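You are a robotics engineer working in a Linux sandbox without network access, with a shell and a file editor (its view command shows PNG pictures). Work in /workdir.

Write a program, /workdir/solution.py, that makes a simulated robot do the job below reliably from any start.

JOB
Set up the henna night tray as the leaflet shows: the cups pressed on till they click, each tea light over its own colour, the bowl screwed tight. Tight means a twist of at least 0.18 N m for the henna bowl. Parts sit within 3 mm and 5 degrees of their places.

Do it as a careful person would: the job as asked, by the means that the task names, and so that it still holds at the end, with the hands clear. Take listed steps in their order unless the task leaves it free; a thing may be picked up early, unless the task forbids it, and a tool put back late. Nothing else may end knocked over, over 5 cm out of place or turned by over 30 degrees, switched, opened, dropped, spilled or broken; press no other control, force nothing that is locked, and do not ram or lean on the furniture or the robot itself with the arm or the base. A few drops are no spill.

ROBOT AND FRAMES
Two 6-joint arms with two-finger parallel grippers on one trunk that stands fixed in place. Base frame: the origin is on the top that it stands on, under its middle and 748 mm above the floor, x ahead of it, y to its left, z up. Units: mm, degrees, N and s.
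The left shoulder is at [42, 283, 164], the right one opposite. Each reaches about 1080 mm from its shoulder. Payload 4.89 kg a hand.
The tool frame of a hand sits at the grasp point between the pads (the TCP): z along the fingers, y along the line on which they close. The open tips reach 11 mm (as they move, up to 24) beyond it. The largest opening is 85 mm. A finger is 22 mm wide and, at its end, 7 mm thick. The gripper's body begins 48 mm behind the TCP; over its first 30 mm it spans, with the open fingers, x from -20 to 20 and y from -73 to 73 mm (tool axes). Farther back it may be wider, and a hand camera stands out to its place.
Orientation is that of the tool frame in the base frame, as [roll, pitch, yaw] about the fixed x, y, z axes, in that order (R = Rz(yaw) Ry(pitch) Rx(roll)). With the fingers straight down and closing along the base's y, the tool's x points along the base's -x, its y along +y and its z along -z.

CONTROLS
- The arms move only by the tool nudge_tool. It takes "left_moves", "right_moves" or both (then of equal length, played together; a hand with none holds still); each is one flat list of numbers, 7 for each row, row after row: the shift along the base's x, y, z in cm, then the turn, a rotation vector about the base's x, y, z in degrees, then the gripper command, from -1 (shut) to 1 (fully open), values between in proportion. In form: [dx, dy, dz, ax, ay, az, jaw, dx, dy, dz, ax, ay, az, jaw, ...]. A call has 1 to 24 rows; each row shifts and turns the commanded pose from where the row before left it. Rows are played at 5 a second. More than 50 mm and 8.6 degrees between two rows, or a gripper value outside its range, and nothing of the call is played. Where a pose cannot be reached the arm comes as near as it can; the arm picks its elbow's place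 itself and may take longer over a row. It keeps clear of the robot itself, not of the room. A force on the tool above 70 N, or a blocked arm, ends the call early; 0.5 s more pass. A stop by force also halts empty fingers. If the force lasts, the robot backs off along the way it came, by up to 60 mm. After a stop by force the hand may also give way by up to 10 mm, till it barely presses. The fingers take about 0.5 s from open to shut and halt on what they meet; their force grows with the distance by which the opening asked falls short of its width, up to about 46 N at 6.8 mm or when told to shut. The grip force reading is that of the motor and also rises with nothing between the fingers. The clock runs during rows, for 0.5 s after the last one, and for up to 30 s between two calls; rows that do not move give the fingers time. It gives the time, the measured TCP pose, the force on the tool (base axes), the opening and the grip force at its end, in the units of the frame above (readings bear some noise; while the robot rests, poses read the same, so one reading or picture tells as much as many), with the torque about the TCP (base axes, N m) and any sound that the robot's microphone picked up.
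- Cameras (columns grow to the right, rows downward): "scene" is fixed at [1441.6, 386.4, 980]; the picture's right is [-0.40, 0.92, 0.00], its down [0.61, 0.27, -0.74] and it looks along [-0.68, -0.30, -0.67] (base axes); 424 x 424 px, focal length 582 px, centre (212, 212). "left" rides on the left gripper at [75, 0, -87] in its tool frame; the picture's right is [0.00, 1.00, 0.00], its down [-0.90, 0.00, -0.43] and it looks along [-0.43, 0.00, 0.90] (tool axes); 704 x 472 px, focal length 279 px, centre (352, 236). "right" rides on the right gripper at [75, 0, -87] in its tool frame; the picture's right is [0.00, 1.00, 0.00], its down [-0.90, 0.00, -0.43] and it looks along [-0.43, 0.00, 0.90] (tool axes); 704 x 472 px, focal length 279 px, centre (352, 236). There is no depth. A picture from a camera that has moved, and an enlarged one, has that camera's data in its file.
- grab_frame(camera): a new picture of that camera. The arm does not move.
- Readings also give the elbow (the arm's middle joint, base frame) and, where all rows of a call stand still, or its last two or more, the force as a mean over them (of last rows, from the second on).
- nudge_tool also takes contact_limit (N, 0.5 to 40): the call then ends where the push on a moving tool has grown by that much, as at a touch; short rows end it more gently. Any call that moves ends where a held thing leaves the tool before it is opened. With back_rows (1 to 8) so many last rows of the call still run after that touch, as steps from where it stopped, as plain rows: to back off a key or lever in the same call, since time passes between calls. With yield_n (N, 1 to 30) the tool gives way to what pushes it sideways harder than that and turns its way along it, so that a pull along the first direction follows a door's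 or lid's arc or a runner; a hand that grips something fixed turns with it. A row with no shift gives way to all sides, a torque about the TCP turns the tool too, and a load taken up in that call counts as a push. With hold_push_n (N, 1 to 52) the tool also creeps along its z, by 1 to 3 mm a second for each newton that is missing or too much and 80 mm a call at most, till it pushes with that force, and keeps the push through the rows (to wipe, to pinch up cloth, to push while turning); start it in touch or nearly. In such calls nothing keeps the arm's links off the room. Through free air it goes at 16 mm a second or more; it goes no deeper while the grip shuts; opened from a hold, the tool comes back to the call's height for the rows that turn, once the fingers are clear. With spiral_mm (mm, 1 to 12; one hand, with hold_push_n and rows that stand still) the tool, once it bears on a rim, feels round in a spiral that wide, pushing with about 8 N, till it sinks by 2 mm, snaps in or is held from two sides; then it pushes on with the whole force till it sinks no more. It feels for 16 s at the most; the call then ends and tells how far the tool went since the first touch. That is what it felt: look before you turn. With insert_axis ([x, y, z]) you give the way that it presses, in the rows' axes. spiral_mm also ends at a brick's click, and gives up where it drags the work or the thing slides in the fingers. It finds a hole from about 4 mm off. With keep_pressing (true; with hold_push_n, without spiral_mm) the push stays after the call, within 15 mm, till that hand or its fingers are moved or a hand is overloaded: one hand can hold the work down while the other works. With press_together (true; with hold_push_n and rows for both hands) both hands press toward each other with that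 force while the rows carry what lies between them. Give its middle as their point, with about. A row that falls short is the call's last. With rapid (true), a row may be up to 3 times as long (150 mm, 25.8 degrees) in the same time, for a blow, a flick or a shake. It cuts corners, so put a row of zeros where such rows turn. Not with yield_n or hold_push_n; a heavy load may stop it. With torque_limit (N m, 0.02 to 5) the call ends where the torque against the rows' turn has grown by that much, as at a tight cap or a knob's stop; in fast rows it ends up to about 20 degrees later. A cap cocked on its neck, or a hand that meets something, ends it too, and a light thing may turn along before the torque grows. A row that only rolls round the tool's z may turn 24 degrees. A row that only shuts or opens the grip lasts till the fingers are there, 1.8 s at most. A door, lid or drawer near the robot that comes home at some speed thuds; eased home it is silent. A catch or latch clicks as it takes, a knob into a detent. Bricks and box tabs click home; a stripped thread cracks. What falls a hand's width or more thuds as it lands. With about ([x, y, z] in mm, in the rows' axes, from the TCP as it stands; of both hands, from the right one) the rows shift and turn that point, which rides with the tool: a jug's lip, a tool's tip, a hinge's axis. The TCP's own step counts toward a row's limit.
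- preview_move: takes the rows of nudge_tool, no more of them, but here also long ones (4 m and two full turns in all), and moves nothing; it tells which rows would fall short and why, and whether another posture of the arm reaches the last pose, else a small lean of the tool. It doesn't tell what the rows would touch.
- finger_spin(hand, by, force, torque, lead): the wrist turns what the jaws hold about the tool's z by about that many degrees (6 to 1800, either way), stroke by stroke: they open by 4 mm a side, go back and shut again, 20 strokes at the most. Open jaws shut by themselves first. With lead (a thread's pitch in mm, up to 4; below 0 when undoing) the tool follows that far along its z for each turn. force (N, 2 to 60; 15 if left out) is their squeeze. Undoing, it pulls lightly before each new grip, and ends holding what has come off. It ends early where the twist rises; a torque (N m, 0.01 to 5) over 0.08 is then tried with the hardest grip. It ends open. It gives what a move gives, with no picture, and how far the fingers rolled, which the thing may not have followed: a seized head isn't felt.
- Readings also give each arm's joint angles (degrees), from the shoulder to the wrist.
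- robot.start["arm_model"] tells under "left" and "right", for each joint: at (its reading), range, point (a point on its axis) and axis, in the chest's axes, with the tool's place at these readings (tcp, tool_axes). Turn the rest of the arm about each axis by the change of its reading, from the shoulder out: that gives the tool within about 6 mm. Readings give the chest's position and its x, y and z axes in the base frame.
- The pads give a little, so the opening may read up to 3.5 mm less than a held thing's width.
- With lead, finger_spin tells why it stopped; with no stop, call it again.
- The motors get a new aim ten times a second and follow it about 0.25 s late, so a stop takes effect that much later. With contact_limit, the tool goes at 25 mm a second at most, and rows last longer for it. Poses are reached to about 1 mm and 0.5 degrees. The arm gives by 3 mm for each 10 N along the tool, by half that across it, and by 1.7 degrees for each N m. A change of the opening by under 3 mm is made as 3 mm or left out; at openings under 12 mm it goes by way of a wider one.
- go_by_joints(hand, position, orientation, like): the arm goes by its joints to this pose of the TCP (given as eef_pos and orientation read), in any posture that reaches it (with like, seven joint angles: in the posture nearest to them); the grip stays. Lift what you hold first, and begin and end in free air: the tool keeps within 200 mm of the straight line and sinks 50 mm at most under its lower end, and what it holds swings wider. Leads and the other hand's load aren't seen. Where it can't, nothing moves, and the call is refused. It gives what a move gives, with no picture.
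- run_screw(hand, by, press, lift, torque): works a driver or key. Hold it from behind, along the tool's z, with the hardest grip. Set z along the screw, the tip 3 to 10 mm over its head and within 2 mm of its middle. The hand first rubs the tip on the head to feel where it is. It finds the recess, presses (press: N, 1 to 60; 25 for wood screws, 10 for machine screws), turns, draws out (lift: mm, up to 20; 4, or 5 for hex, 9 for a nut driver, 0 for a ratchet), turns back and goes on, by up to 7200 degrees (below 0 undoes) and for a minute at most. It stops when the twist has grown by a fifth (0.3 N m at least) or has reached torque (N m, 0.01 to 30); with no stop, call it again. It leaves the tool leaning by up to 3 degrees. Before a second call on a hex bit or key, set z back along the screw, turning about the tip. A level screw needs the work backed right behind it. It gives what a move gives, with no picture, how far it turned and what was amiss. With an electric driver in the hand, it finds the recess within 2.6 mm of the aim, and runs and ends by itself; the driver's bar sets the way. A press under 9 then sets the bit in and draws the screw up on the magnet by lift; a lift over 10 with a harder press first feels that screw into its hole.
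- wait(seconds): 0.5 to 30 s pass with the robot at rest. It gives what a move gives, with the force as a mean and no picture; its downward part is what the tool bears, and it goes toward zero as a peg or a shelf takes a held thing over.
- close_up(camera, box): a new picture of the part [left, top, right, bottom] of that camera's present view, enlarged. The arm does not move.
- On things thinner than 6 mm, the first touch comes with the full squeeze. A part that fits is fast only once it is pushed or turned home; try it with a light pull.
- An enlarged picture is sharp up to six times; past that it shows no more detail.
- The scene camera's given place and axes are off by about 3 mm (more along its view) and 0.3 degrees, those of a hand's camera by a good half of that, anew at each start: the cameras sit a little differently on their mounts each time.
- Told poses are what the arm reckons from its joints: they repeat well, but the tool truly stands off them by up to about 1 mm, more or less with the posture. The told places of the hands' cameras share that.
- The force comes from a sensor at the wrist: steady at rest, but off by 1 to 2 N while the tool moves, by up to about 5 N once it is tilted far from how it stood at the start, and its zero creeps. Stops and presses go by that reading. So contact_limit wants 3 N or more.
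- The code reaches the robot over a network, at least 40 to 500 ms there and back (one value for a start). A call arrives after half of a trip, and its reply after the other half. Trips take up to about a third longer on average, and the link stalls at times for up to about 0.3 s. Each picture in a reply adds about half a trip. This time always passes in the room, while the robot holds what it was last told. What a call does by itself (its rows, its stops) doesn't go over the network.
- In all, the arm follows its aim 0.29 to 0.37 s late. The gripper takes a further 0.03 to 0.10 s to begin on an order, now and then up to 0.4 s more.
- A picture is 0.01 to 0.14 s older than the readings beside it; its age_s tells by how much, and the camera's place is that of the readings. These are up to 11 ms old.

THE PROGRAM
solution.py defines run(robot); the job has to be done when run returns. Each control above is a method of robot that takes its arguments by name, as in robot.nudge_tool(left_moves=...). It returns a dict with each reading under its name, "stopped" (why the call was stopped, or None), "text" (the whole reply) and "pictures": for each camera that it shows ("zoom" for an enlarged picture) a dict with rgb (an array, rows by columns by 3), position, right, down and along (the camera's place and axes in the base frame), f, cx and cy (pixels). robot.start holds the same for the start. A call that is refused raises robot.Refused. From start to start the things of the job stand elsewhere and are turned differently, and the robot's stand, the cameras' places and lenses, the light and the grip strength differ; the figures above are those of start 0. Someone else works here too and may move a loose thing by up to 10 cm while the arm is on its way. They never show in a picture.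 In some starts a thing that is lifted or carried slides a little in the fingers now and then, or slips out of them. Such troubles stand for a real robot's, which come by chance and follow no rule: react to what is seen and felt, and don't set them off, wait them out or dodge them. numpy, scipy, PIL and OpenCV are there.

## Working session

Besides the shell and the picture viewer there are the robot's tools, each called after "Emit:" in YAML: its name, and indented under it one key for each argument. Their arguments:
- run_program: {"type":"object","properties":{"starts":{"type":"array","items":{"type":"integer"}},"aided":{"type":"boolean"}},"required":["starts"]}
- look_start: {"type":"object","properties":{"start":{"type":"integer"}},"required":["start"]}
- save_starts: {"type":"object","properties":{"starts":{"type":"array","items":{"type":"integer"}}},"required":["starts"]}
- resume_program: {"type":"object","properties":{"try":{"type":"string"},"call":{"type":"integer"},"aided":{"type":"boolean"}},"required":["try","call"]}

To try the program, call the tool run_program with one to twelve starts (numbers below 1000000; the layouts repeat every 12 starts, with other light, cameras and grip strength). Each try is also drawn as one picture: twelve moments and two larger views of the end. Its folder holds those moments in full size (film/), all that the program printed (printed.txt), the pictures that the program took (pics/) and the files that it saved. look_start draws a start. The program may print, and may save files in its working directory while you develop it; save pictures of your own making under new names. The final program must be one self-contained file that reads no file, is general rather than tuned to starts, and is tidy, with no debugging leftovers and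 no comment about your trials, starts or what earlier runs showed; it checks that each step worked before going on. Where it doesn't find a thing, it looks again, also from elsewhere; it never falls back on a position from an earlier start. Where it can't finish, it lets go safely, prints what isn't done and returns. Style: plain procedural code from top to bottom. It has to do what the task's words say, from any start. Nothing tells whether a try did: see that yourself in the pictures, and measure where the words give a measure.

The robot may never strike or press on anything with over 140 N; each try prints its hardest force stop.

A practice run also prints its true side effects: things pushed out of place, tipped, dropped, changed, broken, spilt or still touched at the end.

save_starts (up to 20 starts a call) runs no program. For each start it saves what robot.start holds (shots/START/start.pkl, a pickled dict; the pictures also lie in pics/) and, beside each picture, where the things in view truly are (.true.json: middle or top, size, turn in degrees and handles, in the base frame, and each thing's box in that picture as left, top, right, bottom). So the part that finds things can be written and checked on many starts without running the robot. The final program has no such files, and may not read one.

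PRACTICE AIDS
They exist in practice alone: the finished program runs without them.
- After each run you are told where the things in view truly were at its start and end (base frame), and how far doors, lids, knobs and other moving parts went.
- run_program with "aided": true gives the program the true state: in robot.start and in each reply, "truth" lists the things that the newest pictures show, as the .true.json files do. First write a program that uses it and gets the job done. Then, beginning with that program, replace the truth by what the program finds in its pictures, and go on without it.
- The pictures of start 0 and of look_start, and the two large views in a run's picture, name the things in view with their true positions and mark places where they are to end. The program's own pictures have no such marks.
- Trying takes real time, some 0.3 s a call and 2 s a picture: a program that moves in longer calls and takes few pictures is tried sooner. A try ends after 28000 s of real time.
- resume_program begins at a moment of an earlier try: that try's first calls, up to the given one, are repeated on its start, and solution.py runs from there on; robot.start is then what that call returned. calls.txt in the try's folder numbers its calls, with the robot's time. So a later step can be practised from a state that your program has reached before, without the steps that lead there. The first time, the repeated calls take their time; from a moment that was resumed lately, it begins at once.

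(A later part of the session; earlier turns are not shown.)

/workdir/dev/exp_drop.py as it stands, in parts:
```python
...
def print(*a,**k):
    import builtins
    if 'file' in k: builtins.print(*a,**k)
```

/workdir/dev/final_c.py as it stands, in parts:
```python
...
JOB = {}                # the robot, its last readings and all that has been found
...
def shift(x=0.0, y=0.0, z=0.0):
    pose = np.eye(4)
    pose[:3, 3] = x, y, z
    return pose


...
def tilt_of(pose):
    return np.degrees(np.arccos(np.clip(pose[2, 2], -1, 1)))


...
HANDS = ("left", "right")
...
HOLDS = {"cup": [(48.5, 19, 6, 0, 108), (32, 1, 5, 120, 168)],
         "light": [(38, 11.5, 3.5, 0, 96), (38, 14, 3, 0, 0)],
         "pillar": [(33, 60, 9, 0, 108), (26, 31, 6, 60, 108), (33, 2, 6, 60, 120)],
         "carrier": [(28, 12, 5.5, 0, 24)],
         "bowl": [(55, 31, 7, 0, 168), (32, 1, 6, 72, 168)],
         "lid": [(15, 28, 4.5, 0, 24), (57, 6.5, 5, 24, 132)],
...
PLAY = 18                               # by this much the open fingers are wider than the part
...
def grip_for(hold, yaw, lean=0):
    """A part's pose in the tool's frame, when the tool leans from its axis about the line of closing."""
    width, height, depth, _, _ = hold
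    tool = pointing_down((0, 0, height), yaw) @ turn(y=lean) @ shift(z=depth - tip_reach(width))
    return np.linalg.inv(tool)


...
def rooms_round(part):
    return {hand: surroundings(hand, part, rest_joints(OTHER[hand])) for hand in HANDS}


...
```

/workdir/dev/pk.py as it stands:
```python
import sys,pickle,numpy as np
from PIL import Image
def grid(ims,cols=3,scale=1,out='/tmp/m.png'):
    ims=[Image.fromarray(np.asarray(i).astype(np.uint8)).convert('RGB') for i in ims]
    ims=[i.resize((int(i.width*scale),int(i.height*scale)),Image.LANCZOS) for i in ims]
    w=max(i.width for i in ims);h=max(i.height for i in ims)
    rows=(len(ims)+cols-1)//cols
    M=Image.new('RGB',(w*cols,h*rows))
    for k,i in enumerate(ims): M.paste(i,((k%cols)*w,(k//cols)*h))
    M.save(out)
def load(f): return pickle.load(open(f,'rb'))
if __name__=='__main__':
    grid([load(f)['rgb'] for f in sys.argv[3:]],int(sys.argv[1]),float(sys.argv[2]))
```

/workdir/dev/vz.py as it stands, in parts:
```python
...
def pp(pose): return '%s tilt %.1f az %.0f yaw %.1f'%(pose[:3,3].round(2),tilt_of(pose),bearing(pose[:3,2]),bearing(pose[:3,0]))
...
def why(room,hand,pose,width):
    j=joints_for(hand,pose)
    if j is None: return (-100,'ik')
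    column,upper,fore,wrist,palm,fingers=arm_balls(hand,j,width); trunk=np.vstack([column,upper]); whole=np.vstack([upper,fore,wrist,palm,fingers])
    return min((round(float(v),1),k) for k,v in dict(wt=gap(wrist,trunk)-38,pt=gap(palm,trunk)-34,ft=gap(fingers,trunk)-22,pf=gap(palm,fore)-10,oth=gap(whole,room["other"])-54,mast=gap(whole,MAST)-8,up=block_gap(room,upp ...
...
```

```bash
cd /workdir && cat > dev/c210.py <<'E'
from vz import *
def setup():
    JOB.clear(); JOB.update(load('runs/044_start210/ck_10.pk')[0]); JOB['barred']={h:[] for h in HANDS}
    part=next(p for p in JOB['parts'] if p['kind']=='bowl'); part['play']=PLAY; return part
if __name__=='__main__':
    part=setup(); print(pp(part['pose']),JOB['table'],pp(JOB['leaflet']))
    for p in JOB['parts']:
        if p['kind']=='cone': print(pp(p['pose']))
    for k,b in JOB['fixtures'].items(): print(k,pp(b[0]),np.round(b[1:]))
    rooms=rooms_round(part)
    for hand in HANDS:
      for hold in HOLDS['bowl']:
        for lean in range(max(hold[3],0),169,12):
            R=[]
            for yaw in range(0,360,15):
                for side in (1,-1):
                    grip=grip_for(hold,yaw,side*lean); tool=part['pose']@np.linalg.inv(grip); w=hold[0]
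                    R.append((min([why(rooms[hand],hand,tool,w)]+[why(rooms[hand],hand,shift(z=r)@tool,w+9) for r in (0,45)]),yaw,side,round(180-tilt_of(tool))))
            b=max(R)
            if b[0][0]>-25: print(hand,hold[1],lean,b,sum(r[0][0]>0 for r in R))
E
./py dev/c210.py; grep -n "def mark_rack" -A25 src/*.py | cut -d- -f3- ; ls runs/043_start210/pics | wc -l; awk '{d=$2-p; p=$2; if(d>20) printf "%s:%.0f ",$1,d}' runs/043_start210/calls.txt
```

```text
[328.16 418.7    8.46] tilt 60.6 az 175 yaw 175.0 -4.047522555869518 [278.53  59.98  -3.36] tilt 0.5 az -54 yaw 79.9
[389.08 410.15   3.69] tilt 0.5 az -103 yaw -0.0
[399.02 259.62   3.81] tilt 0.5 az -149 yaw -0.0
[392.04 358.58   4.05] tilt 0.2 az -167 yaw 0.0
[396.64 310.41   4.09] tilt 1.0 az -140 yaw 0.0
sheet [205.21  72.34 125.19] tilt 60.3 az -10 yaw 79.9 [212. 150.   0.   2.]
foot [182.07  77.23  -1.77] tilt 0.5 az -54 yaw 79.9 [210.  98.   0.   1.]
0 [ 531.09 -238.67   -0.05] tilt 0.0 az 0 yaw 3.6 [148. 118.   0.   4.]
1 [494.13 339.41  -0.05] tilt 0.0 az 0 yaw 3.6 [148. 118.   0.   4.]
rack [393.6  334.14  25.95] tilt 0.0 az 0 yaw -86.4 [104.  15.   0.  30.]
left 31 60 ((-5.6, 'wt'), 0, 1, 1) 0
left 31 72 ((-4.7, 'palm'), 345, 1, 18) 0
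left 31 84 ((-10.2, 'up'), 195, -1, 27) 0
left 31 96 ((-13.8, 'up'), 225, -1, 56) 0
left 31 108 ((-15.1, 'up'), 45, 1, 64) 0
left 31 120 ((-21.0, 'palm'), 45, 1, 73) 0
left 1 72 ((-11.5, 'up'), 195, -1, 18) 0
left 1 84 ((-19.8, 'palm'), 195, -1, 27) 0
right 31 36 ((-16.1, 'wr'), 180, -1, 25) 0
right 31 48 ((-5.3, 'wr'), 180, -1, 13) 0
right 31 60 ((10.5, 'oth'), 345, 1, 13) 2
right 31 72 ((-3.6, 'palm'), 330, 1, 29) 0
right 31 84 ((-15.9, 'palm'), 315, 1, 48) 0
right 1 72 ((-22.9, 'palm'), 345, 1, 18) 0
src/72_search.py:233:def mark_rack():
    """Takes the rack to run under the standing cones."""
    feet = np.array([apply(part["pose"], (0, 0, 90)) for part in JOB["parts"]
                     if shape_of(part["kind"], part["pose"]) == "cone head" and part["state"] == "loose"])
    if len(feet) == COUNTS["cone"]:
        along = np.linalg.svd(feet - feet.mean(axis=0))[2][0]
        pose = shift(*feet.mean(axis=0)[:2], JOB["table"]) @ turn(z=bearing(along))
        JOB["fixtures"]["rack"] = block(0, RACK_TOP + 2, 0, 104, 15, pose)


def seek(kind, hints=()):
    """Looks at one place after another till no part of this kind is missing."""
    tray, visited, hints = JOB["tray"][:3, 3], JOB["searched"].setdefault(kind, []), list(hints)
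    mats = [mat[0][:3, 3] for mat in JOB["mats"]] or [tray]
    last = [JOB["last seen"][kind]] if kind in JOB["last seen"] else []
    rings = ((last, 0, 360), (last, 210, 60), (mats, 0, 360), (mats, 210, 60), (last + mats, 390, 30))
    places = [anchor + reach * heading(angle) for anchors, reach, step in rings
              for anchor in anchors for angle in range(0, 360, step)]
    while kind in missing_kinds() and len(visited) < 60 and (hints or places):
        hinted = bool(hints)
        middle, radius = np.r_[(hints or places).pop(0)[:2], JOB["table"] + 20], 90 if hinted else 170
        is_new = all(apart(middle, place) > size / 2 or radius < size for place, size in visited)
        if is_new and apart(middle, tray) < 620:
            visited.append((middle, radius))
            found = take_stock([(overlook(middle, radius, 180), middle, radius)])
            hints += [] if hinted else found[:1]
354
39:33 50:24 61:24 71:22 82:30 92:29 
```

```bash
cd /workdir && cat src/72_search.py; sed -n 195,260p src/70_survey.py
```

```text
# ---------------------------------------------------------------- finding the parts
# A part is a dict of kind, colour, pose, state (loose, held or set) and the fingers' play round it.
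# Once it is taken, it has its hand and its grip, which is its pose in the tool's frame. Once it is
# set, it has its place in the tray's frame and the number of its step; "fastened" marks that it has
# been pressed or screwed on and may not be lifted again.

# The tilts at which each kind may come to rest, the likeliest first.
RESTING = {"cup": (0, 20, 60, 180, 40, 80, 160, 100), "light": (0, 17, 90, 35, 55),
           "pillar": (0, 90, 15, 80, 70), "carrier": (0, 6, 14, 22), "bowl": (0, 61, 18, 80, 45, 180),
           "lid": (0, 12, 130, 30, 112, 148), "cone": (0, 85, 93, 14, 102, 76, 111, 26, 64, 50, 38)}
# The kinds that are not of brass: their colours, and the lines on which these show.
COLOURS = {"light": ("pink", "green"), "pillar": ("red",), "cone": ("green",)}
COLOURED = {"light": circle_edge(9, 14), "pillar": circle_edge(8, 37), "cone head": circle_edge(5, 106),
            "cone": np.vstack([circle_edge(5, 106, spacing=5), line_edge(20 * UP, 68 * UP, 4)])}


def centre_of(kind, pose):
    return apply(pose, (0, 0, MODELS[kind]["height"] / 2))


def shape_of(kind, pose):
    """A standing cone shows only its head; the rest is in the rack or the carrier."""
    return "cone head" if kind == "cone" and tilt_of(pose) < 32 else kind


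def missing_kinds():
    known = [part["kind"] for part in JOB["parts"]]
    return [kind for kind, count in COUNTS.items() if known.count(kind) < count]


def forget(part):
    JOB["parts"] = [other for other in JOB["parts"] if other is not part]
    JOB["last seen"][part["kind"]] = centre_of(part["kind"], part["pose"])
    JOB["searched"][part["kind"]] = []


def is_taken(kind, pose, without=None):
    """Whether a known part is where this one would be."""
    def size(kind):
        return min(MODELS[kind]["radius"], MODELS[kind]["height"] / 2)

    def overlaps(part):
        here, there = centre_of(kind, pose), centre_of(part["kind"], part["pose"])
        nesting = 12 if part["state"] == "set" and part["kind"] != kind else 5
        return (np.linalg.norm(here - there) < size(kind) + size(part["kind"]) - nesting
                or part["state"] == "loose" and apart(here, there) < 25)

    return any(overlaps(part) for part in JOB["parts"] if part is not without)


def add_maps(view, middle):
    """Gives the view its maps for the search: of the colours, and of the edges in eight directions.

    The latter tell how much more of an edge there is near each pixel than farther off.
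    """
    if "edges" in view:
        return
    pixel, maps = np.linalg.norm(middle - view["eye"][:3, 3]) / view["f"], []
    near = cv2.getStructuringElement(cv2.MORPH_ELLIPSE, (2 * int(1.6 / pixel + 0.7) + 1,) * 2)
    for cos, sin, _ in map(heading, np.arange(0, 180, 22.5)):
        strength = edge_strength(view["slopes"], -sin, cos) ** 2
        edge = cv2.dilate(np.float32(strength / (strength + 80)), near)
        edge = edge - 0.8 * cv2.blur(edge, (int(28 / pixel),) * 2)
        maps.append(np.where(view["clear"], edge, np.float32(0.2)))
    view["edges"] = np.array(maps)
    for kind, colours in COLOURS.items():
        masks = [has_colour(view["rgb"], colour) for colour in colours]
        view[kind] = np.any([*masks, view["clear"] == 0], axis=0)


def resting_pose(kind, tilt):
    """The pose of a part that lies at this tilt on the ground, with its centre over the origin."""
    pose = turn(y=tilt)
    lowest = (np.array(SECTIONS[kind]) @ (pose[2, 0], pose[2, 2])).min()
    return shift(-pose[0, 2] * MODELS[kind]["height"] / 2, 0, -lowest) @ pose


def attitudes(kind, tilt):
    """All the ways in which a part may lie at this tilt; a dropped one may lie on other things."""
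    grounds = {0, MAT}
    if kind in JOB["last seen"] and tilt < 25:
        grounds |= {FLOOR + place[2, 3] for name, _, place in steps() if name == kind}
    if kind in JOB["last seen"] and kind == "cone" and 75 < tilt < 95:
        grounds |= {2 * MAT, RACK_TOP}
    spins = range(0, 90, 5) if kind == "carrier" else [0]
    step = {"carrier": 45, "cone": 5 if tilt > 20 else 20}.get(kind, 15 if 30 < tilt < 150 else 30)
    return [shift(z=JOB["table"] + ground) @ turn(z=yaw) @ resting_pose(kind, tilt) @ turn(z=spin)
            for ground in grounds for yaw in (range(0, 360, step) if tilt % 180 else [0]) for spin in spins]


def square_grid(half, step):
    span = np.arange(-half + step / 2, half, step)
    return np.dstack([*np.meshgrid(span, span), np.zeros((len(span),) * 2)]).reshape(-1, 3)


def pixels_at(view, points, offsets):
    """For each offset, the rows and columns at which the points show."""
    middle = points.mean(axis=0)
    pixels, moves = project(view, points), project(view, middle + offsets) - project(view, middle) + 0.5
    return tuple(np.clip(pixels[:, k] + moves[:, k, None], 0, size - 1).astype(int)
                 for k, size in zip((1, 0), view["clear"].shape))


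def edge_scores(kind, pose, views, offsets):
    """For each offset of the pose, how much of the outline has an edge of the views near it."""
    scores = []
    for view in views:
        edges = outline(shape_of(kind, pose), pose, view["eye"][:3, 3], 90)
        ways = project(view, edges[:, :3] + edges[:, 3:]) - project(view, edges[:, :3])
        rows, columns = pixels_at(view, edges[:, :3], offsets)
        scores.append(view["edges"][np.round(bearing(ways.T) / 22.5).astype(int) % 8, rows, columns])
    return np.mean([score.mean(axis=1) for score in scores], axis=0)


def colour_allows(kind, pose, views, offsets):
    """For each offset of the pose, whether the colours there would do for this kind."""
    if kind not in COLOURS:
        return np.ones(len(offsets), bool)
    points = apply(pose, COLOURED[shape_of(kind, pose)][::3, :3])
    return np.mean([view[kind][pixels_at(view, points, offsets)] for view in views], axis=(0, 2)) > 0.35


def likely_poses(kind, poses, views, middle, radius, without=None):
    """The best scores and poses among these poses, each shifted all over a round patch."""
    found, offsets = [], square_grid(45, 2.5)
    for view in views:
        add_maps(view, middle)
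    for tile in middle * (1, 1, 0) + square_grid(45 * np.ceil(radius / 45), 90):
        for pose in poses if apart(tile, middle) < radius + 30 else ():
            pose, scores = shift(*tile) @ pose, np.zeros(len(offsets))
            allowed = colour_allows(kind, pose, views, offsets)
            if not allowed.any():
                continue
            scores[allowed] = edge_scores(kind, pose, views, offsets[allowed])
            peaks = (scores == ndimage.maximum_filter(scores.reshape(36, 36), 7).ravel()) & (scores > 0.22)
            found += [(score, shift(*offset) @ pose) for score, offset in zip(scores[peaks], offsets[peaks])]
    best = []
    for score, pose in reversed(ranked(found)):
        if len(best) < 12 and not is_taken(kind, pose, without):
            if sum(apart(centre_of(kind, pose), centre_of(kind, other)) < 12 for _, other in best) < 2:
                best.append((score, pose))
    return best


def climb(kind, pose, views):
    """Tips and shifts a pose step by step for as long as its edge score grows; gives both."""
    offsets, angle, best = square_grid(2.25, 1.5), 2.5 if kind == "cone" else 5, (pose, -1.0)
    moves = np.diag([0, 0, 2, angle, angle, angle])[1:]
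    for _ in range(8):
        for move in np.vstack([moves, -moves[1:]]):
            trial = nudged(pose, move, centre_of(kind, pose))
            scores = edge_scores(kind, trial, views, offsets)
            best = best_of([best, (shift(*offsets[scores.argmax()]) @ trial, scores.max())])
        if best[0] is pose:
            break
        pose = best[0]
    return best


def colour_share(kind, pose, views, colour):
    """How much of the part's body has this colour in the views."""
    points = apply(pose, COLOURED[shape_of(kind, pose)][:, :3])
    shown = [has_colour(sample(view["rgb"], project(view, points)[None])[0], colour)[in_sight(view, points)]
             for view in views]
    return np.concatenate([*shown, [False]]).mean()


def sight_of(kind, pose, view):
    return in_sight(view, apply(pose, MODELS[shape_of(kind, pose)]["edges"][:, :3])).mean()


def settle(kind, rough, views):
    """A part's pose from a rough one, and its support, each view being allowed a small error."""
    best, shape = (rough, 0.0), shape_of(kind, rough)
    lean = 0.3 if tilt_of(rough) < 3 and kind != "cone" else 8
    for reaches in ((2, 1.6, 1.3, 1, 0.8), (3.5, 3, 2.5, 2, 1.6, 1.3, 1, 0.8)):
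        pose, _ = fit(shape, rough, views, (3, 3, 2, lean, lean, 8), reaches)
        shares = [sight_of(kind, pose, view) for view in views]
        borne = [fit(shape, pose, [view], [0.5] * 6, (1.2, 0.8, 0.6))[1] * max(share, 0.6)
                 for view, share in zip(views, shares)]
        best = best_of([best, (pose, sum(borne) / max(sum(shares), 0.8))])
    return best


def detect(kind, tilt, views, middle, radius):
    """The parts of this kind and about this tilt that the views seem to show, with their merits."""
    found = []
    for score, rough in likely_poses(kind, attitudes(kind, tilt), views, middle, radius):
        if tilt:
            rough, score = climb(kind, rough, views)
        pose, borne = settle(kind, rough, views)
        shares = [(colour_share(kind, pose, views, colour), colour) for colour in COLOURS.get(kind, ())]
        share, colour = max(shares, default=(0.8, None))
        merit = score + borne + 0.5 * (share - 0.8)
        if kind == "cone" and abs(tilt_of(pose) - 90) < 15:
            merit += 0.25                                       # little else looks like a lying cone
        if sum(sight_of(kind, pose, view) for view in views) < 1.3:
            merit = min(merit, 0.8 + merit / 20)
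        merit -= 0.15 * sum(np.linalg.norm(centre_of(kind, pose) - place) < 8 for place in JOB["refuted"])
        if share > 0.4:
            found.append((merit, dict(kind=kind, pose=pose, colour=colour, state="loose", play=PLAY)))
    return found


def is_wanted(part):
    return part["kind"] in missing_kinds() and not is_taken(part["kind"], part["pose"])


def take_stock(patches):
    """Brings the list of parts up to date from patches (views, middle, radius).

    Gives the places where a part that is still missing might be, the likeliest first.
    """
    for views, _, _ in patches:
        for part in JOB["parts"]:
            kind, pose = part["kind"], part["pose"]
            if part["state"] == "loose" and sum(sight_of(kind, pose, view) for view in views) > 1.5:
                if settle(kind, pose, views)[1] < 0.4:
                    forget(part)
    found, last = [], max(map(len, RESTING.values())) - 1
    for rank in range(last + 1):
        found += [item for kind in missing_kinds() if rank < len(RESTING[kind])
                  for patch in patches for item in detect(kind, RESTING[kind][rank], *patch)]
        for merit, part in reversed(ranked(found)):
            if merit > (0.94 if rank == last else 1.05 if rank else 1.0) and is_wanted(part):
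                JOB["parts"].append(part)
    return [centre_of(part["kind"], part["pose"]) for merit, part in reversed(ranked(found))
            if merit > 0.6 and is_wanted(part)]


def mark_rack():
    """Takes the rack to run under the standing cones."""
    feet = np.array([apply(part["pose"], (0, 0, 90)) for part in JOB["parts"]
                     if shape_of(part["kind"], part["pose"]) == "cone head" and part["state"] == "loose"])
    if len(feet) == COUNTS["cone"]:
        along = np.linalg.svd(feet - feet.mean(axis=0))[2][0]
        pose = shift(*feet.mean(axis=0)[:2], JOB["table"]) @ turn(z=bearing(along))
        JOB["fixtures"]["rack"] = block(0, RACK_TOP + 2, 0, 104, 15, pose)


def seek(kind, hints=()):
    """Looks at one place after another till no part of this kind is missing."""
    tray, visited, hints = JOB["tray"][:3, 3], JOB["searched"].setdefault(kind, []), list(hints)
    mats = [mat[0][:3, 3] for mat in JOB["mats"]] or [tray]
    last = [JOB["last seen"][kind]] if kind in JOB["last seen"] else []
    rings = ((last, 0, 360), (last, 210, 60), (mats, 0, 360), (mats, 210, 60), (last + mats, 390, 30))
    places = [anchor + reach * heading(angle) for anchors, reach, step in rings
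              for anchor in anchors for angle in range(0, 360, step)]
    while kind in missing_kinds() and len(visited) < 60 and (hints or places):
        hinted = bool(hints)
        middle, radius = np.r_[(hints or places).pop(0)[:2], JOB["table"] + 20], 90 if hinted else 170
        is_new = all(apart(middle, place) > size / 2 or radius < size for place, size in visited)
        if is_new and apart(middle, tray) < 620:
            visited.append((middle, radius))
            found = take_stock([(overlook(middle, radius, 180), middle, radius)])
            hints += [] if hinted else found[:1]


def survey():
    """Finds all parts, on and round the mats."""
    middles = [mat[0][:3, 3] for mat in JOB["mats"]]
    lowest = min(JOB["aim"].values(), key=lambda pose: pose[2, 3])
    middles.sort(key=lambda middle: apart(middle, lowest[:3, 3]))
    patches = [(overlook(middle, 230), middle, 260) for middle in middles]
    if patches:
        find_mats([view for views, _, _ in patches for view in views])
    hints = take_stock(patches)[:3]
    for kind in missing_kinds():
        seek(kind, hints)
    mark_rack()

def viewpoints(middle, radius, height):
    """Poses from which a hand's camera overlooks a round patch, with the share that it sees."""
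    span = np.linspace(-radius, radius, 9)
    spots = middle + np.array([(x, y, 0) for x in span for y in span if np.hypot(x, y) <= radius])
    for hand in HANDS:
        room = surroundings(hand, other_joints=rest_joints(OTHER[hand]))
        for yaw, aside in itertools.product(range(0, 360, 30), ((0, 0), (0, 90), (0, -90), (-70, 0))):
            pose = pointing_down(middle + height * UP, yaw) @ shift(*aside)
            if clearance(room, hand, pose, 85) > 8:
                bodies = robot_bodies(hand, joints_for(hand, pose))
                view = screened(blank_view(hand, pose @ HAND_CAMERA), bodies)
                yield hand, pose, in_sight(view, spots).mean()


def overlook(middle, radius, height=240):
    """Views of a round patch: two from a hand's camera at different places, and the scene's."""
    options, views, eyes = list(viewpoints(middle, 0.85 * radius, height)), [], []

    def merit(option):
        hand, pose, share = option
        spread = min([140] + [apart((pose @ HAND_CAMERA)[:3, 3], eye) for eye in eyes])
        effort = np.abs(joints_for(hand, pose) - joints_now(hand)) @ (1, 1, 1, 0, 0, 0.3)
        return share + spread / 300 - effort / 1500

    while options and len(views) < 2:
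        hand, pose, _ = options.pop(int(np.argmax([merit(option) for option in options])))
        park(OTHER[hand])
        JOB["jaw"][hand] = 85.0
        travel(hand, pose)
        views.append(look(hand, middle, radius))
        eyes.append(views[-1]["eye"][:3, 3])
    drawings = apply(JOB["leaflet"], leaflet_edges(25)[:, :3])
    return [screened(view, [drawings]) for view in views + [look("scene", middle, radius)]]
```

```bash
cd /workdir && sed -n 36,104p runs/043_start210/calls.txt | awk '{printf "%s:%s ",$1,substr($4,1,1)}'; echo; cat > /tmp/p.py <<'E'
import json,glob,numpy as np,cv2,os
for f in sorted(glob.glob('runs/043_start210/pics/*_zoom.json'))[:42]:
    j=json.load(open(f)); im=cv2.imread(f[:-4]+'png'); h,w=im.shape[:2]
    d=np.array(j['along'])+np.array(j['right'])*(w/2-j['cx'])/j['f']+np.array(j['down'])*(h/2-j['cy'])/j['f']; p=np.array(j['position'])
    print(os.path.basename(f)[:3],p.round().astype(int).tolist(),(p+d*(20-p[2])/d[2])[:2].round().astype(int).tolist(),end=' | ')
E
./py /tmp/p.py; echo; grep -E "> overlook|> seek|take_stock|bowl  *loose.* [01]\.[0-9]{4}" runs/044_start210/log.txt | head -14 | cut -c1-200
```

```text
36:n 37:c 38:c 39:n 40:c 41:n 42:c 43:c 44:c 45:n 46:c 47:n 48:c 49:c 50:n 51:c 52:n 53:c 54:c 55:n 56:c 57:n 58:n 59:c 60:c 61:n 62:c 63:n 64:c 65:c 66:n 67:c 68:n 69:c 70:c 71:n 72:c 73:n 74:n 75:c 76:c 77:n 78:c 79:n 80:c 81:c 82:n 83:c 84:n 85:c 86:c 87:n 88:c 89:n 90:c 91:c 92:n 93:c 94:n 95:c 96:c 97:n 98:n 99:n 100:c 101:n 102:c 103:n 104:n 
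021 [1017, -376, 888] [512, 50] | 037 [450, 251, 327] [545, 319] | 039 [434, 417, 327] [500, 322] | 040 [1017, -376, 888] [528, 326] | 045 [456, -148, 328] [552, -216] | 047 [456, -328, 327] [553, -261] | 048 [1017, -376, 888] [538, -242] | 051 [284, -221, 284] [289, -216] | 053 [328, -108, 284] [291, -218] | 054 [1017, -376, 888] [285, -219] | 055 [1017, -376, 888] [658, 499] | 058 [493, -174, 284] [533, -239] | 061 [531, -313, 283] [530, -237] | 062 [1017, -376, 888] [527, -238] | 065 [655, -234, 283] [694, -123] | 067 [771, -123, 284] [694, -124] | 068 [1017, -376, 888] [692, -123] | 071 [568, 249, 284] [493, 338] | 074 [418, 250, 284] [495, 339] | 075 [1017, -376, 888] [489, 337] | 078 [260, 310, 283] [337, 223] | 080 [451, 200, 283] [335, 222] | 081 [1017, -376, 888] [332, 218] | 084 [705, -304, 284] [741, -236] | 086 [742, -163, 283] [742, -239] | 087 [1017, -376, 888] [667, -189] | 090 [789, -305, 283] [879, -382] | 093 [789, -456, 283] [876, -379] | 094 [1017, -376, 888] [698, -263] | 097 [673, -122, 284] [635, -56] | 099 [571, -19, 283] [638, -56] | 100 [1017, -376, 888] [632, -57] | 103 [492, 3, 284] [498, 4] | 105 [587, 78, 283] [499, 2] | 106 [1017, -376, 888] [493, 2] | 109 [426, 18, 283] [427, -57] | 111 [389, -122, 284] [426, -55] | 112 [1017, -376, 888] [423, -58] | 115 [331, -58, 283] [241, 18] | 117 [176, -21, 284] [242, 18] | 118 [1017, -376, 888] [239, 14] | 123 [398, -166, 186] [363, -173] | 
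[27 v13 67s r61] > overlook ([524.62, 341.87, -0.58], 230)
[33 v16 81s r74] > overlook ([531.85, -238.64, -0.58], 230)
[39 v19 94s r271] = take_stock ((((v14, v15, v16), [524.62, 341.87, -0.58], 260), ((v17, v18, v19), [531.85, -238.64, -0.58], 260))) -> ([310.55, 421.01, 18.14], [311.01, 420.73, 19.15], [277.32, -215
[39 v19 94s r271] > seek (bowl, ([310.55, 421.01, 18.14], [311.01, 420.73, 19.15], [277.32, -215.76, 18.42]))
[39 v19 94s r271] > overlook ([310.55, 421.01, 15.95], 90, 180)
[46 v22 141s r303] = take_stock ((((v20, v21, v22), [310.55, 421.01, 15.95], 90))) -> () borne 0.87 
[46 v22 141s r303] <bowl  loose [328.2, 418.7, 8.5] t60.6/175 y175.0> 1.1643826368629613
[46 v22 141s r303] > seek (cup)
[68 v26 189s r357] > seek (cup)
[88 v30 227s r406] > seek (cup)
[108 v34 270s r462] > seek (cup)
[129 v38 310s r520] > seek (light)
[143 v42 335s r553] > seek (light)
[157 v46 360s r587] > seek (light)
```

```bash
cd /workdir; wc -l src/*.py; cat src/72_search.py
```

```text
   17 src/10_head.py
   37 src/20_shapes.py
   75 src/30_geom.py
  109 src/40_outline.py
  128 src/50_vision.py
   56 src/60_arm.py
  130 src/62_room.py
  223 src/64_move.py
   60 src/66_look.py
  229 src/70_survey.py
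  272 src/72_search.py
  343 src/80_handle.py
  135 src/82_leaflet.py
  223 src/85_assemble.py
   67 src/90_run.py
 2104 total


# ---------------------------------------------------------------- finding the parts
# A part is a dict of kind, colour, pose, state (loose, held or set) and the fingers' play round it.
# Once it is taken, it has its hand and its grip, which is its pose in the tool's frame. Once it is
# set, it has its place in the tray's frame and the number of its step; "fastened" marks that it has
# been pressed or screwed on and may not be lifted again.

# The tilts at which each kind may come to rest, the likeliest first.
RESTING = {"cup": (0, 20, 60, 180, 40, 80, 160, 100), "light": (0, 17, 90, 35, 55),
           "pillar": (0, 90, 15, 80, 70), "carrier": (0, 6, 14, 22), "bowl": (0, 61, 18, 80, 45, 180),
           "lid": (0, 12, 130, 30, 112, 148), "cone": (0, 85, 93, 14, 102, 76, 111, 26, 64, 50, 38)}
# The kinds that are not of brass: their colours, and the lines on which these show.
COLOURS = {"light": ("pink", "green"), "pillar": ("red",), "cone": ("green",)}
COLOURED = {"light": circle_edge(9, 14), "pillar": circle_edge(8, 37), "cone head": circle_edge(5, 106),
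            "cone": np.vstack([circle_edge(5, 106, spacing=5), line_edge(20 * UP, 68 * UP, 4)])}


def centre_of(kind, pose):
    return apply(pose, (0, 0, MODELS[kind]["height"] / 2))


def shape_of(kind, pose):
    """A standing cone shows only its head; the rest is in the rack or the carrier."""
    return "cone head" if kind == "cone" and tilt_of(pose) < 32 else kind


def missing_kinds():
    known = [part["kind"] for part in JOB["parts"]]
    return [kind for kind, count in COUNTS.items() if known.count(kind) < count]


def forget(part):
    JOB["parts"] = [other for other in JOB["parts"] if other is not part]
    JOB["last seen"][part["kind"]] = centre_of(part["kind"], part["pose"])
    JOB["searched"][part["kind"]] = []


def is_taken(kind, pose, without=None):
    """Whether a known part is where this one would be."""
    def size(kind):
        return min(MODELS[kind]["radius"], MODELS[kind]["height"] / 2)

    def overlaps(part):
        here, there = centre_of(kind, pose), centre_of(part["kind"], part["pose"])
        nesting = 12 if part["state"] == "set" and part["kind"] != kind else 5
        return (np.linalg.norm(here - there) < size(kind) + size(part["kind"]) - nesting
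                or part["state"] == "loose" and apart(here, there) < 25)

    return any(overlaps(part) for part in JOB["parts"] if part is not without)


def add_maps(view, middle):
    """Gives the view its maps for the search: of the colours, and of the edges in eight directions.

    The latter tell how much more of an edge there is near each pixel than farther off.
    """
    if "edges" in view:
        return
    pixel, maps = np.linalg.norm(middle - view["eye"][:3, 3]) / view["f"], []
    near = cv2.getStructuringElement(cv2.MORPH_ELLIPSE, (2 * int(1.6 / pixel + 0.7) + 1,) * 2)
    for cos, sin, _ in map(heading, np.arange(0, 180, 22.5)):
        strength = edge_strength(view["slopes"], -sin, cos) ** 2
        edge = cv2.dilate(np.float32(strength / (strength + 80)), near)
        edge = edge - 0.8 * cv2.blur(edge, (int(28 / pixel),) * 2)
        maps.append(np.where(view["clear"], edge, np.float32(0.2)))
    view["edges"] = np.array(maps)
    for kind, colours in COLOURS.items():
        masks = [has_colour(view["rgb"], colour) for colour in colours]
        view[kind] = np.any([*masks, view["clear"] == 0], axis=0)


def resting_pose(kind, tilt):
    """The pose of a part that lies at this tilt on the ground, with its centre over the origin."""
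    pose = turn(y=tilt)
    lowest = (np.array(SECTIONS[kind]) @ (pose[2, 0], pose[2, 2])).min()
    return shift(-pose[0, 2] * MODELS[kind]["height"] / 2, 0, -lowest) @ pose


def attitudes(kind, tilt):
    """All the ways in which a part may lie at this tilt; a dropped one may lie on other things."""
    grounds = {0, MAT}
    if kind in JOB["last seen"] and tilt < 25:
        grounds |= {FLOOR + place[2, 3] for name, _, place in steps() if name == kind}
    if kind in JOB["last seen"] and kind == "cone" and 75 < tilt < 95:
        grounds |= {2 * MAT, RACK_TOP}
    spins = range(0, 90, 5) if kind == "carrier" else [0]
    step = {"carrier": 45, "cone": 5 if tilt > 20 else 20}.get(kind, 15 if 30 < tilt < 150 else 30)
    return [shift(z=JOB["table"] + ground) @ turn(z=yaw) @ resting_pose(kind, tilt) @ turn(z=spin)
            for ground in grounds for yaw in (range(0, 360, step) if tilt % 180 else [0]) for spin in spins]


def square_grid(half, step):
    span = np.arange(-half + step / 2, half, step)
    return np.dstack([*np.meshgrid(span, span), np.zeros((len(span),) * 2)]).reshape(-1, 3)


def pixels_at(view, points, offsets):
    """For each offset, the rows and columns at which the points show."""
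    middle = points.mean(axis=0)
    pixels, moves = project(view, points), project(view, middle + offsets) - project(view, middle) + 0.5
    return tuple(np.clip(pixels[:, k] + moves[:, k, None], 0, size - 1).astype(int)
                 for k, size in zip((1, 0), view["clear"].shape))


def edge_scores(kind, pose, views, offsets):
    """For each offset of the pose, how much of the outline has an edge of the views near it."""
    scores = []
    for view in views:
        edges = outline(shape_of(kind, pose), pose, view["eye"][:3, 3], 90)
        ways = project(view, edges[:, :3] + edges[:, 3:]) - project(view, edges[:, :3])
        rows, columns = pixels_at(view, edges[:, :3], offsets)
        scores.append(view["edges"][np.round(bearing(ways.T) / 22.5).astype(int) % 8, rows, columns])
    return np.mean([score.mean(axis=1) for score in scores], axis=0)


def colour_allows(kind, pose, views, offsets):
    """For each offset of the pose, whether the colours there would do for this kind."""
    if kind not in COLOURS:
        return np.ones(len(offsets), bool)
    points = apply(pose, COLOURED[shape_of(kind, pose)][::3, :3])
    return np.mean([view[kind][pixels_at(view, points, offsets)] for view in views], axis=(0, 2)) > 0.35


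def likely_poses(kind, poses, views, middle, radius, without=None):
    """The best scores and poses among these poses, each shifted all over a round patch."""
    found, offsets = [], square_grid(45, 2.5)
    for view in views:
        add_maps(view, middle)
    for tile in middle * (1, 1, 0) + square_grid(45 * np.ceil(radius / 45), 90):
        for pose in poses if apart(tile, middle) < radius + 30 else ():
            pose, scores = shift(*tile) @ pose, np.zeros(len(offsets))
            allowed = colour_allows(kind, pose, views, offsets)
            if not allowed.any():
                continue
            scores[allowed] = edge_scores(kind, pose, views, offsets[allowed])
            peaks = (scores == ndimage.maximum_filter(scores.reshape(36, 36), 7).ravel()) & (scores > 0.22)
            found += [(score, shift(*offset) @ pose) for score, offset in zip(scores[peaks], offsets[peaks])]
    best = []
    for score, pose in reversed(ranked(found)):
        if len(best) < 12 and not is_taken(kind, pose, without):
            if sum(apart(centre_of(kind, pose), centre_of(kind, other)) < 12 for _, other in best) < 2:
                best.append((score, pose))
    return best


def climb(kind, pose, views):
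    """Tips and shifts a pose step by step for as long as its edge score grows; gives both."""
    offsets, angle, best = square_grid(2.25, 1.5), 2.5 if kind == "cone" else 5, (pose, -1.0)
    moves = np.diag([0, 0, 2, angle, angle, angle])[1:]
    for _ in range(8):
        for move in np.vstack([moves, -moves[1:]]):
            trial = nudged(pose, move, centre_of(kind, pose))
            scores = edge_scores(kind, trial, views, offsets)
            best = best_of([best, (shift(*offsets[scores.argmax()]) @ trial, scores.max())])
        if best[0] is pose:
            break
        pose = best[0]
    return best


def colour_share(kind, pose, views, colour):
    """How much of the part's body has this colour in the views."""
    points = apply(pose, COLOURED[shape_of(kind, pose)][:, :3])
    shown = [has_colour(sample(view["rgb"], project(view, points)[None])[0], colour)[in_sight(view, points)]
             for view in views]
    return np.concatenate([*shown, [False]]).mean()


def sight_of(kind, pose, view):
    return in_sight(view, apply(pose, MODELS[shape_of(kind, pose)]["edges"][:, :3])).mean()


def settle(kind, rough, views):
    """A part's pose from a rough one, and its support, each view being allowed a small error."""
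    best, shape = (rough, 0.0), shape_of(kind, rough)
    lean = 0.3 if tilt_of(rough) < 3 and kind != "cone" else 8
    for reaches in ((2, 1.6, 1.3, 1, 0.8), (3.5, 3, 2.5, 2, 1.6, 1.3, 1, 0.8)):
        pose, _ = fit(shape, rough, views, (3, 3, 2, lean, lean, 8), reaches)
        shares = [sight_of(kind, pose, view) for view in views]
        borne = [fit(shape, pose, [view], [0.5] * 6, (1.2, 0.8, 0.6))[1] * max(share, 0.6)
                 for view, share in zip(views, shares)]
        best = best_of([best, (pose, sum(borne) / max(sum(shares), 0.8))])
    return best


def detect(kind, tilt, views, middle, radius):
    """The parts of this kind and about this tilt that the views seem to show, with their merits."""
    found = []
    for score, rough in likely_poses(kind, attitudes(kind, tilt), views, middle, radius):
        if tilt:
            rough, score = climb(kind, rough, views)
        pose, borne = settle(kind, rough, views)
        shares = [(colour_share(kind, pose, views, colour), colour) for colour in COLOURS.get(kind, ())]
        share, colour = max(shares, default=(0.8, None))
        merit = score + borne + 0.5 * (share - 0.8)
        if kind == "cone" and abs(tilt_of(pose) - 90) < 15:
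            merit += 0.25                                       # little else looks like a lying cone
        if sum(sight_of(kind, pose, view) for view in views) < 1.3:
            merit = min(merit, 0.8 + merit / 20)
        merit -= 0.15 * sum(np.linalg.norm(centre_of(kind, pose) - place) < 8 for place in JOB["refuted"])
        if share > 0.4:
            found.append((merit, dict(kind=kind, pose=pose, colour=colour, state="loose", play=PLAY)))
    return found


def is_wanted(part):
    return part["kind"] in missing_kinds() and not is_taken(part["kind"], part["pose"])


def take_stock(patches):
    """Brings the list of parts up to date from patches (views, middle, radius).

    Gives the places where a part that is still missing might be, the likeliest first.
    """
    for views, _, _ in patches:
        for part in JOB["parts"]:
            kind, pose = part["kind"], part["pose"]
            if part["state"] == "loose" and sum(sight_of(kind, pose, view) for view in views) > 1.5:
                if settle(kind, pose, views)[1] < 0.4:
                    forget(part)
    found, last = [], max(map(len, RESTING.values())) - 1
    for rank in range(last + 1):
        found += [item for kind in missing_kinds() if rank < len(RESTING[kind])
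                  for patch in patches for item in detect(kind, RESTING[kind][rank], *patch)]
        for merit, part in reversed(ranked(found)):
            if merit > (0.94 if rank == last else 1.05 if rank else 1.0) and is_wanted(part):
                JOB["parts"].append(part)
    return [centre_of(part["kind"], part["pose"]) for merit, part in reversed(ranked(found))
            if merit > 0.6 and is_wanted(part)]


def mark_rack():
    """Takes the rack to run under the standing cones."""
    feet = np.array([apply(part["pose"], (0, 0, 90)) for part in JOB["parts"]
                     if shape_of(part["kind"], part["pose"]) == "cone head" and part["state"] == "loose"])
    if len(feet) == COUNTS["cone"]:
        along = np.linalg.svd(feet - feet.mean(axis=0))[2][0]
        pose = shift(*feet.mean(axis=0)[:2], JOB["table"]) @ turn(z=bearing(along))
        JOB["fixtures"]["rack"] = block(0, RACK_TOP + 2, 0, 104, 15, pose)


def seek(kind, hints=()):
    """Looks at one place after another till no part of this kind is missing."""
    tray, visited, hints = JOB["tray"][:3, 3], JOB["searched"].setdefault(kind, []), list(hints)
    mats = [mat[0][:3, 3] for mat in JOB["mats"]] or [tray]
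    last = [JOB["last seen"][kind]] if kind in JOB["last seen"] else []
    rings = ((last, 0, 360), (last, 210, 60), (mats, 0, 360), (mats, 210, 60), (last + mats, 390, 30))
    places = [anchor + reach * heading(angle) for anchors, reach, step in rings
              for anchor in anchors for angle in range(0, 360, step)]
    while kind in missing_kinds() and len(visited) < 60 and (hints or places):
        hinted = bool(hints)
        middle, radius = np.r_[(hints or places).pop(0)[:2], JOB["table"] + 20], 90 if hinted else 170
        is_new = all(apart(middle, place) > size / 2 or radius < size for place, size in visited)
        if is_new and apart(middle, tray) < 620:
            visited.append((middle, radius))
            found = take_stock([(overlook(middle, radius, 180), middle, radius)])
            hints += [] if hinted else found[:1]


def survey():
    """Finds all parts, on and round the mats."""
    middles = [mat[0][:3, 3] for mat in JOB["mats"]]
    lowest = min(JOB["aim"].values(), key=lambda pose: pose[2, 3])
    middles.sort(key=lambda middle: apart(middle, lowest[:3, 3]))
    patches = [(overlook(middle, 230), middle, 260) for middle in middles]
    if patches:
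        find_mats([view for views, _, _ in patches for view in views])
    hints = take_stock(patches)[:3]
    for kind in missing_kinds():
        seek(kind, hints)
    mark_rack()
```

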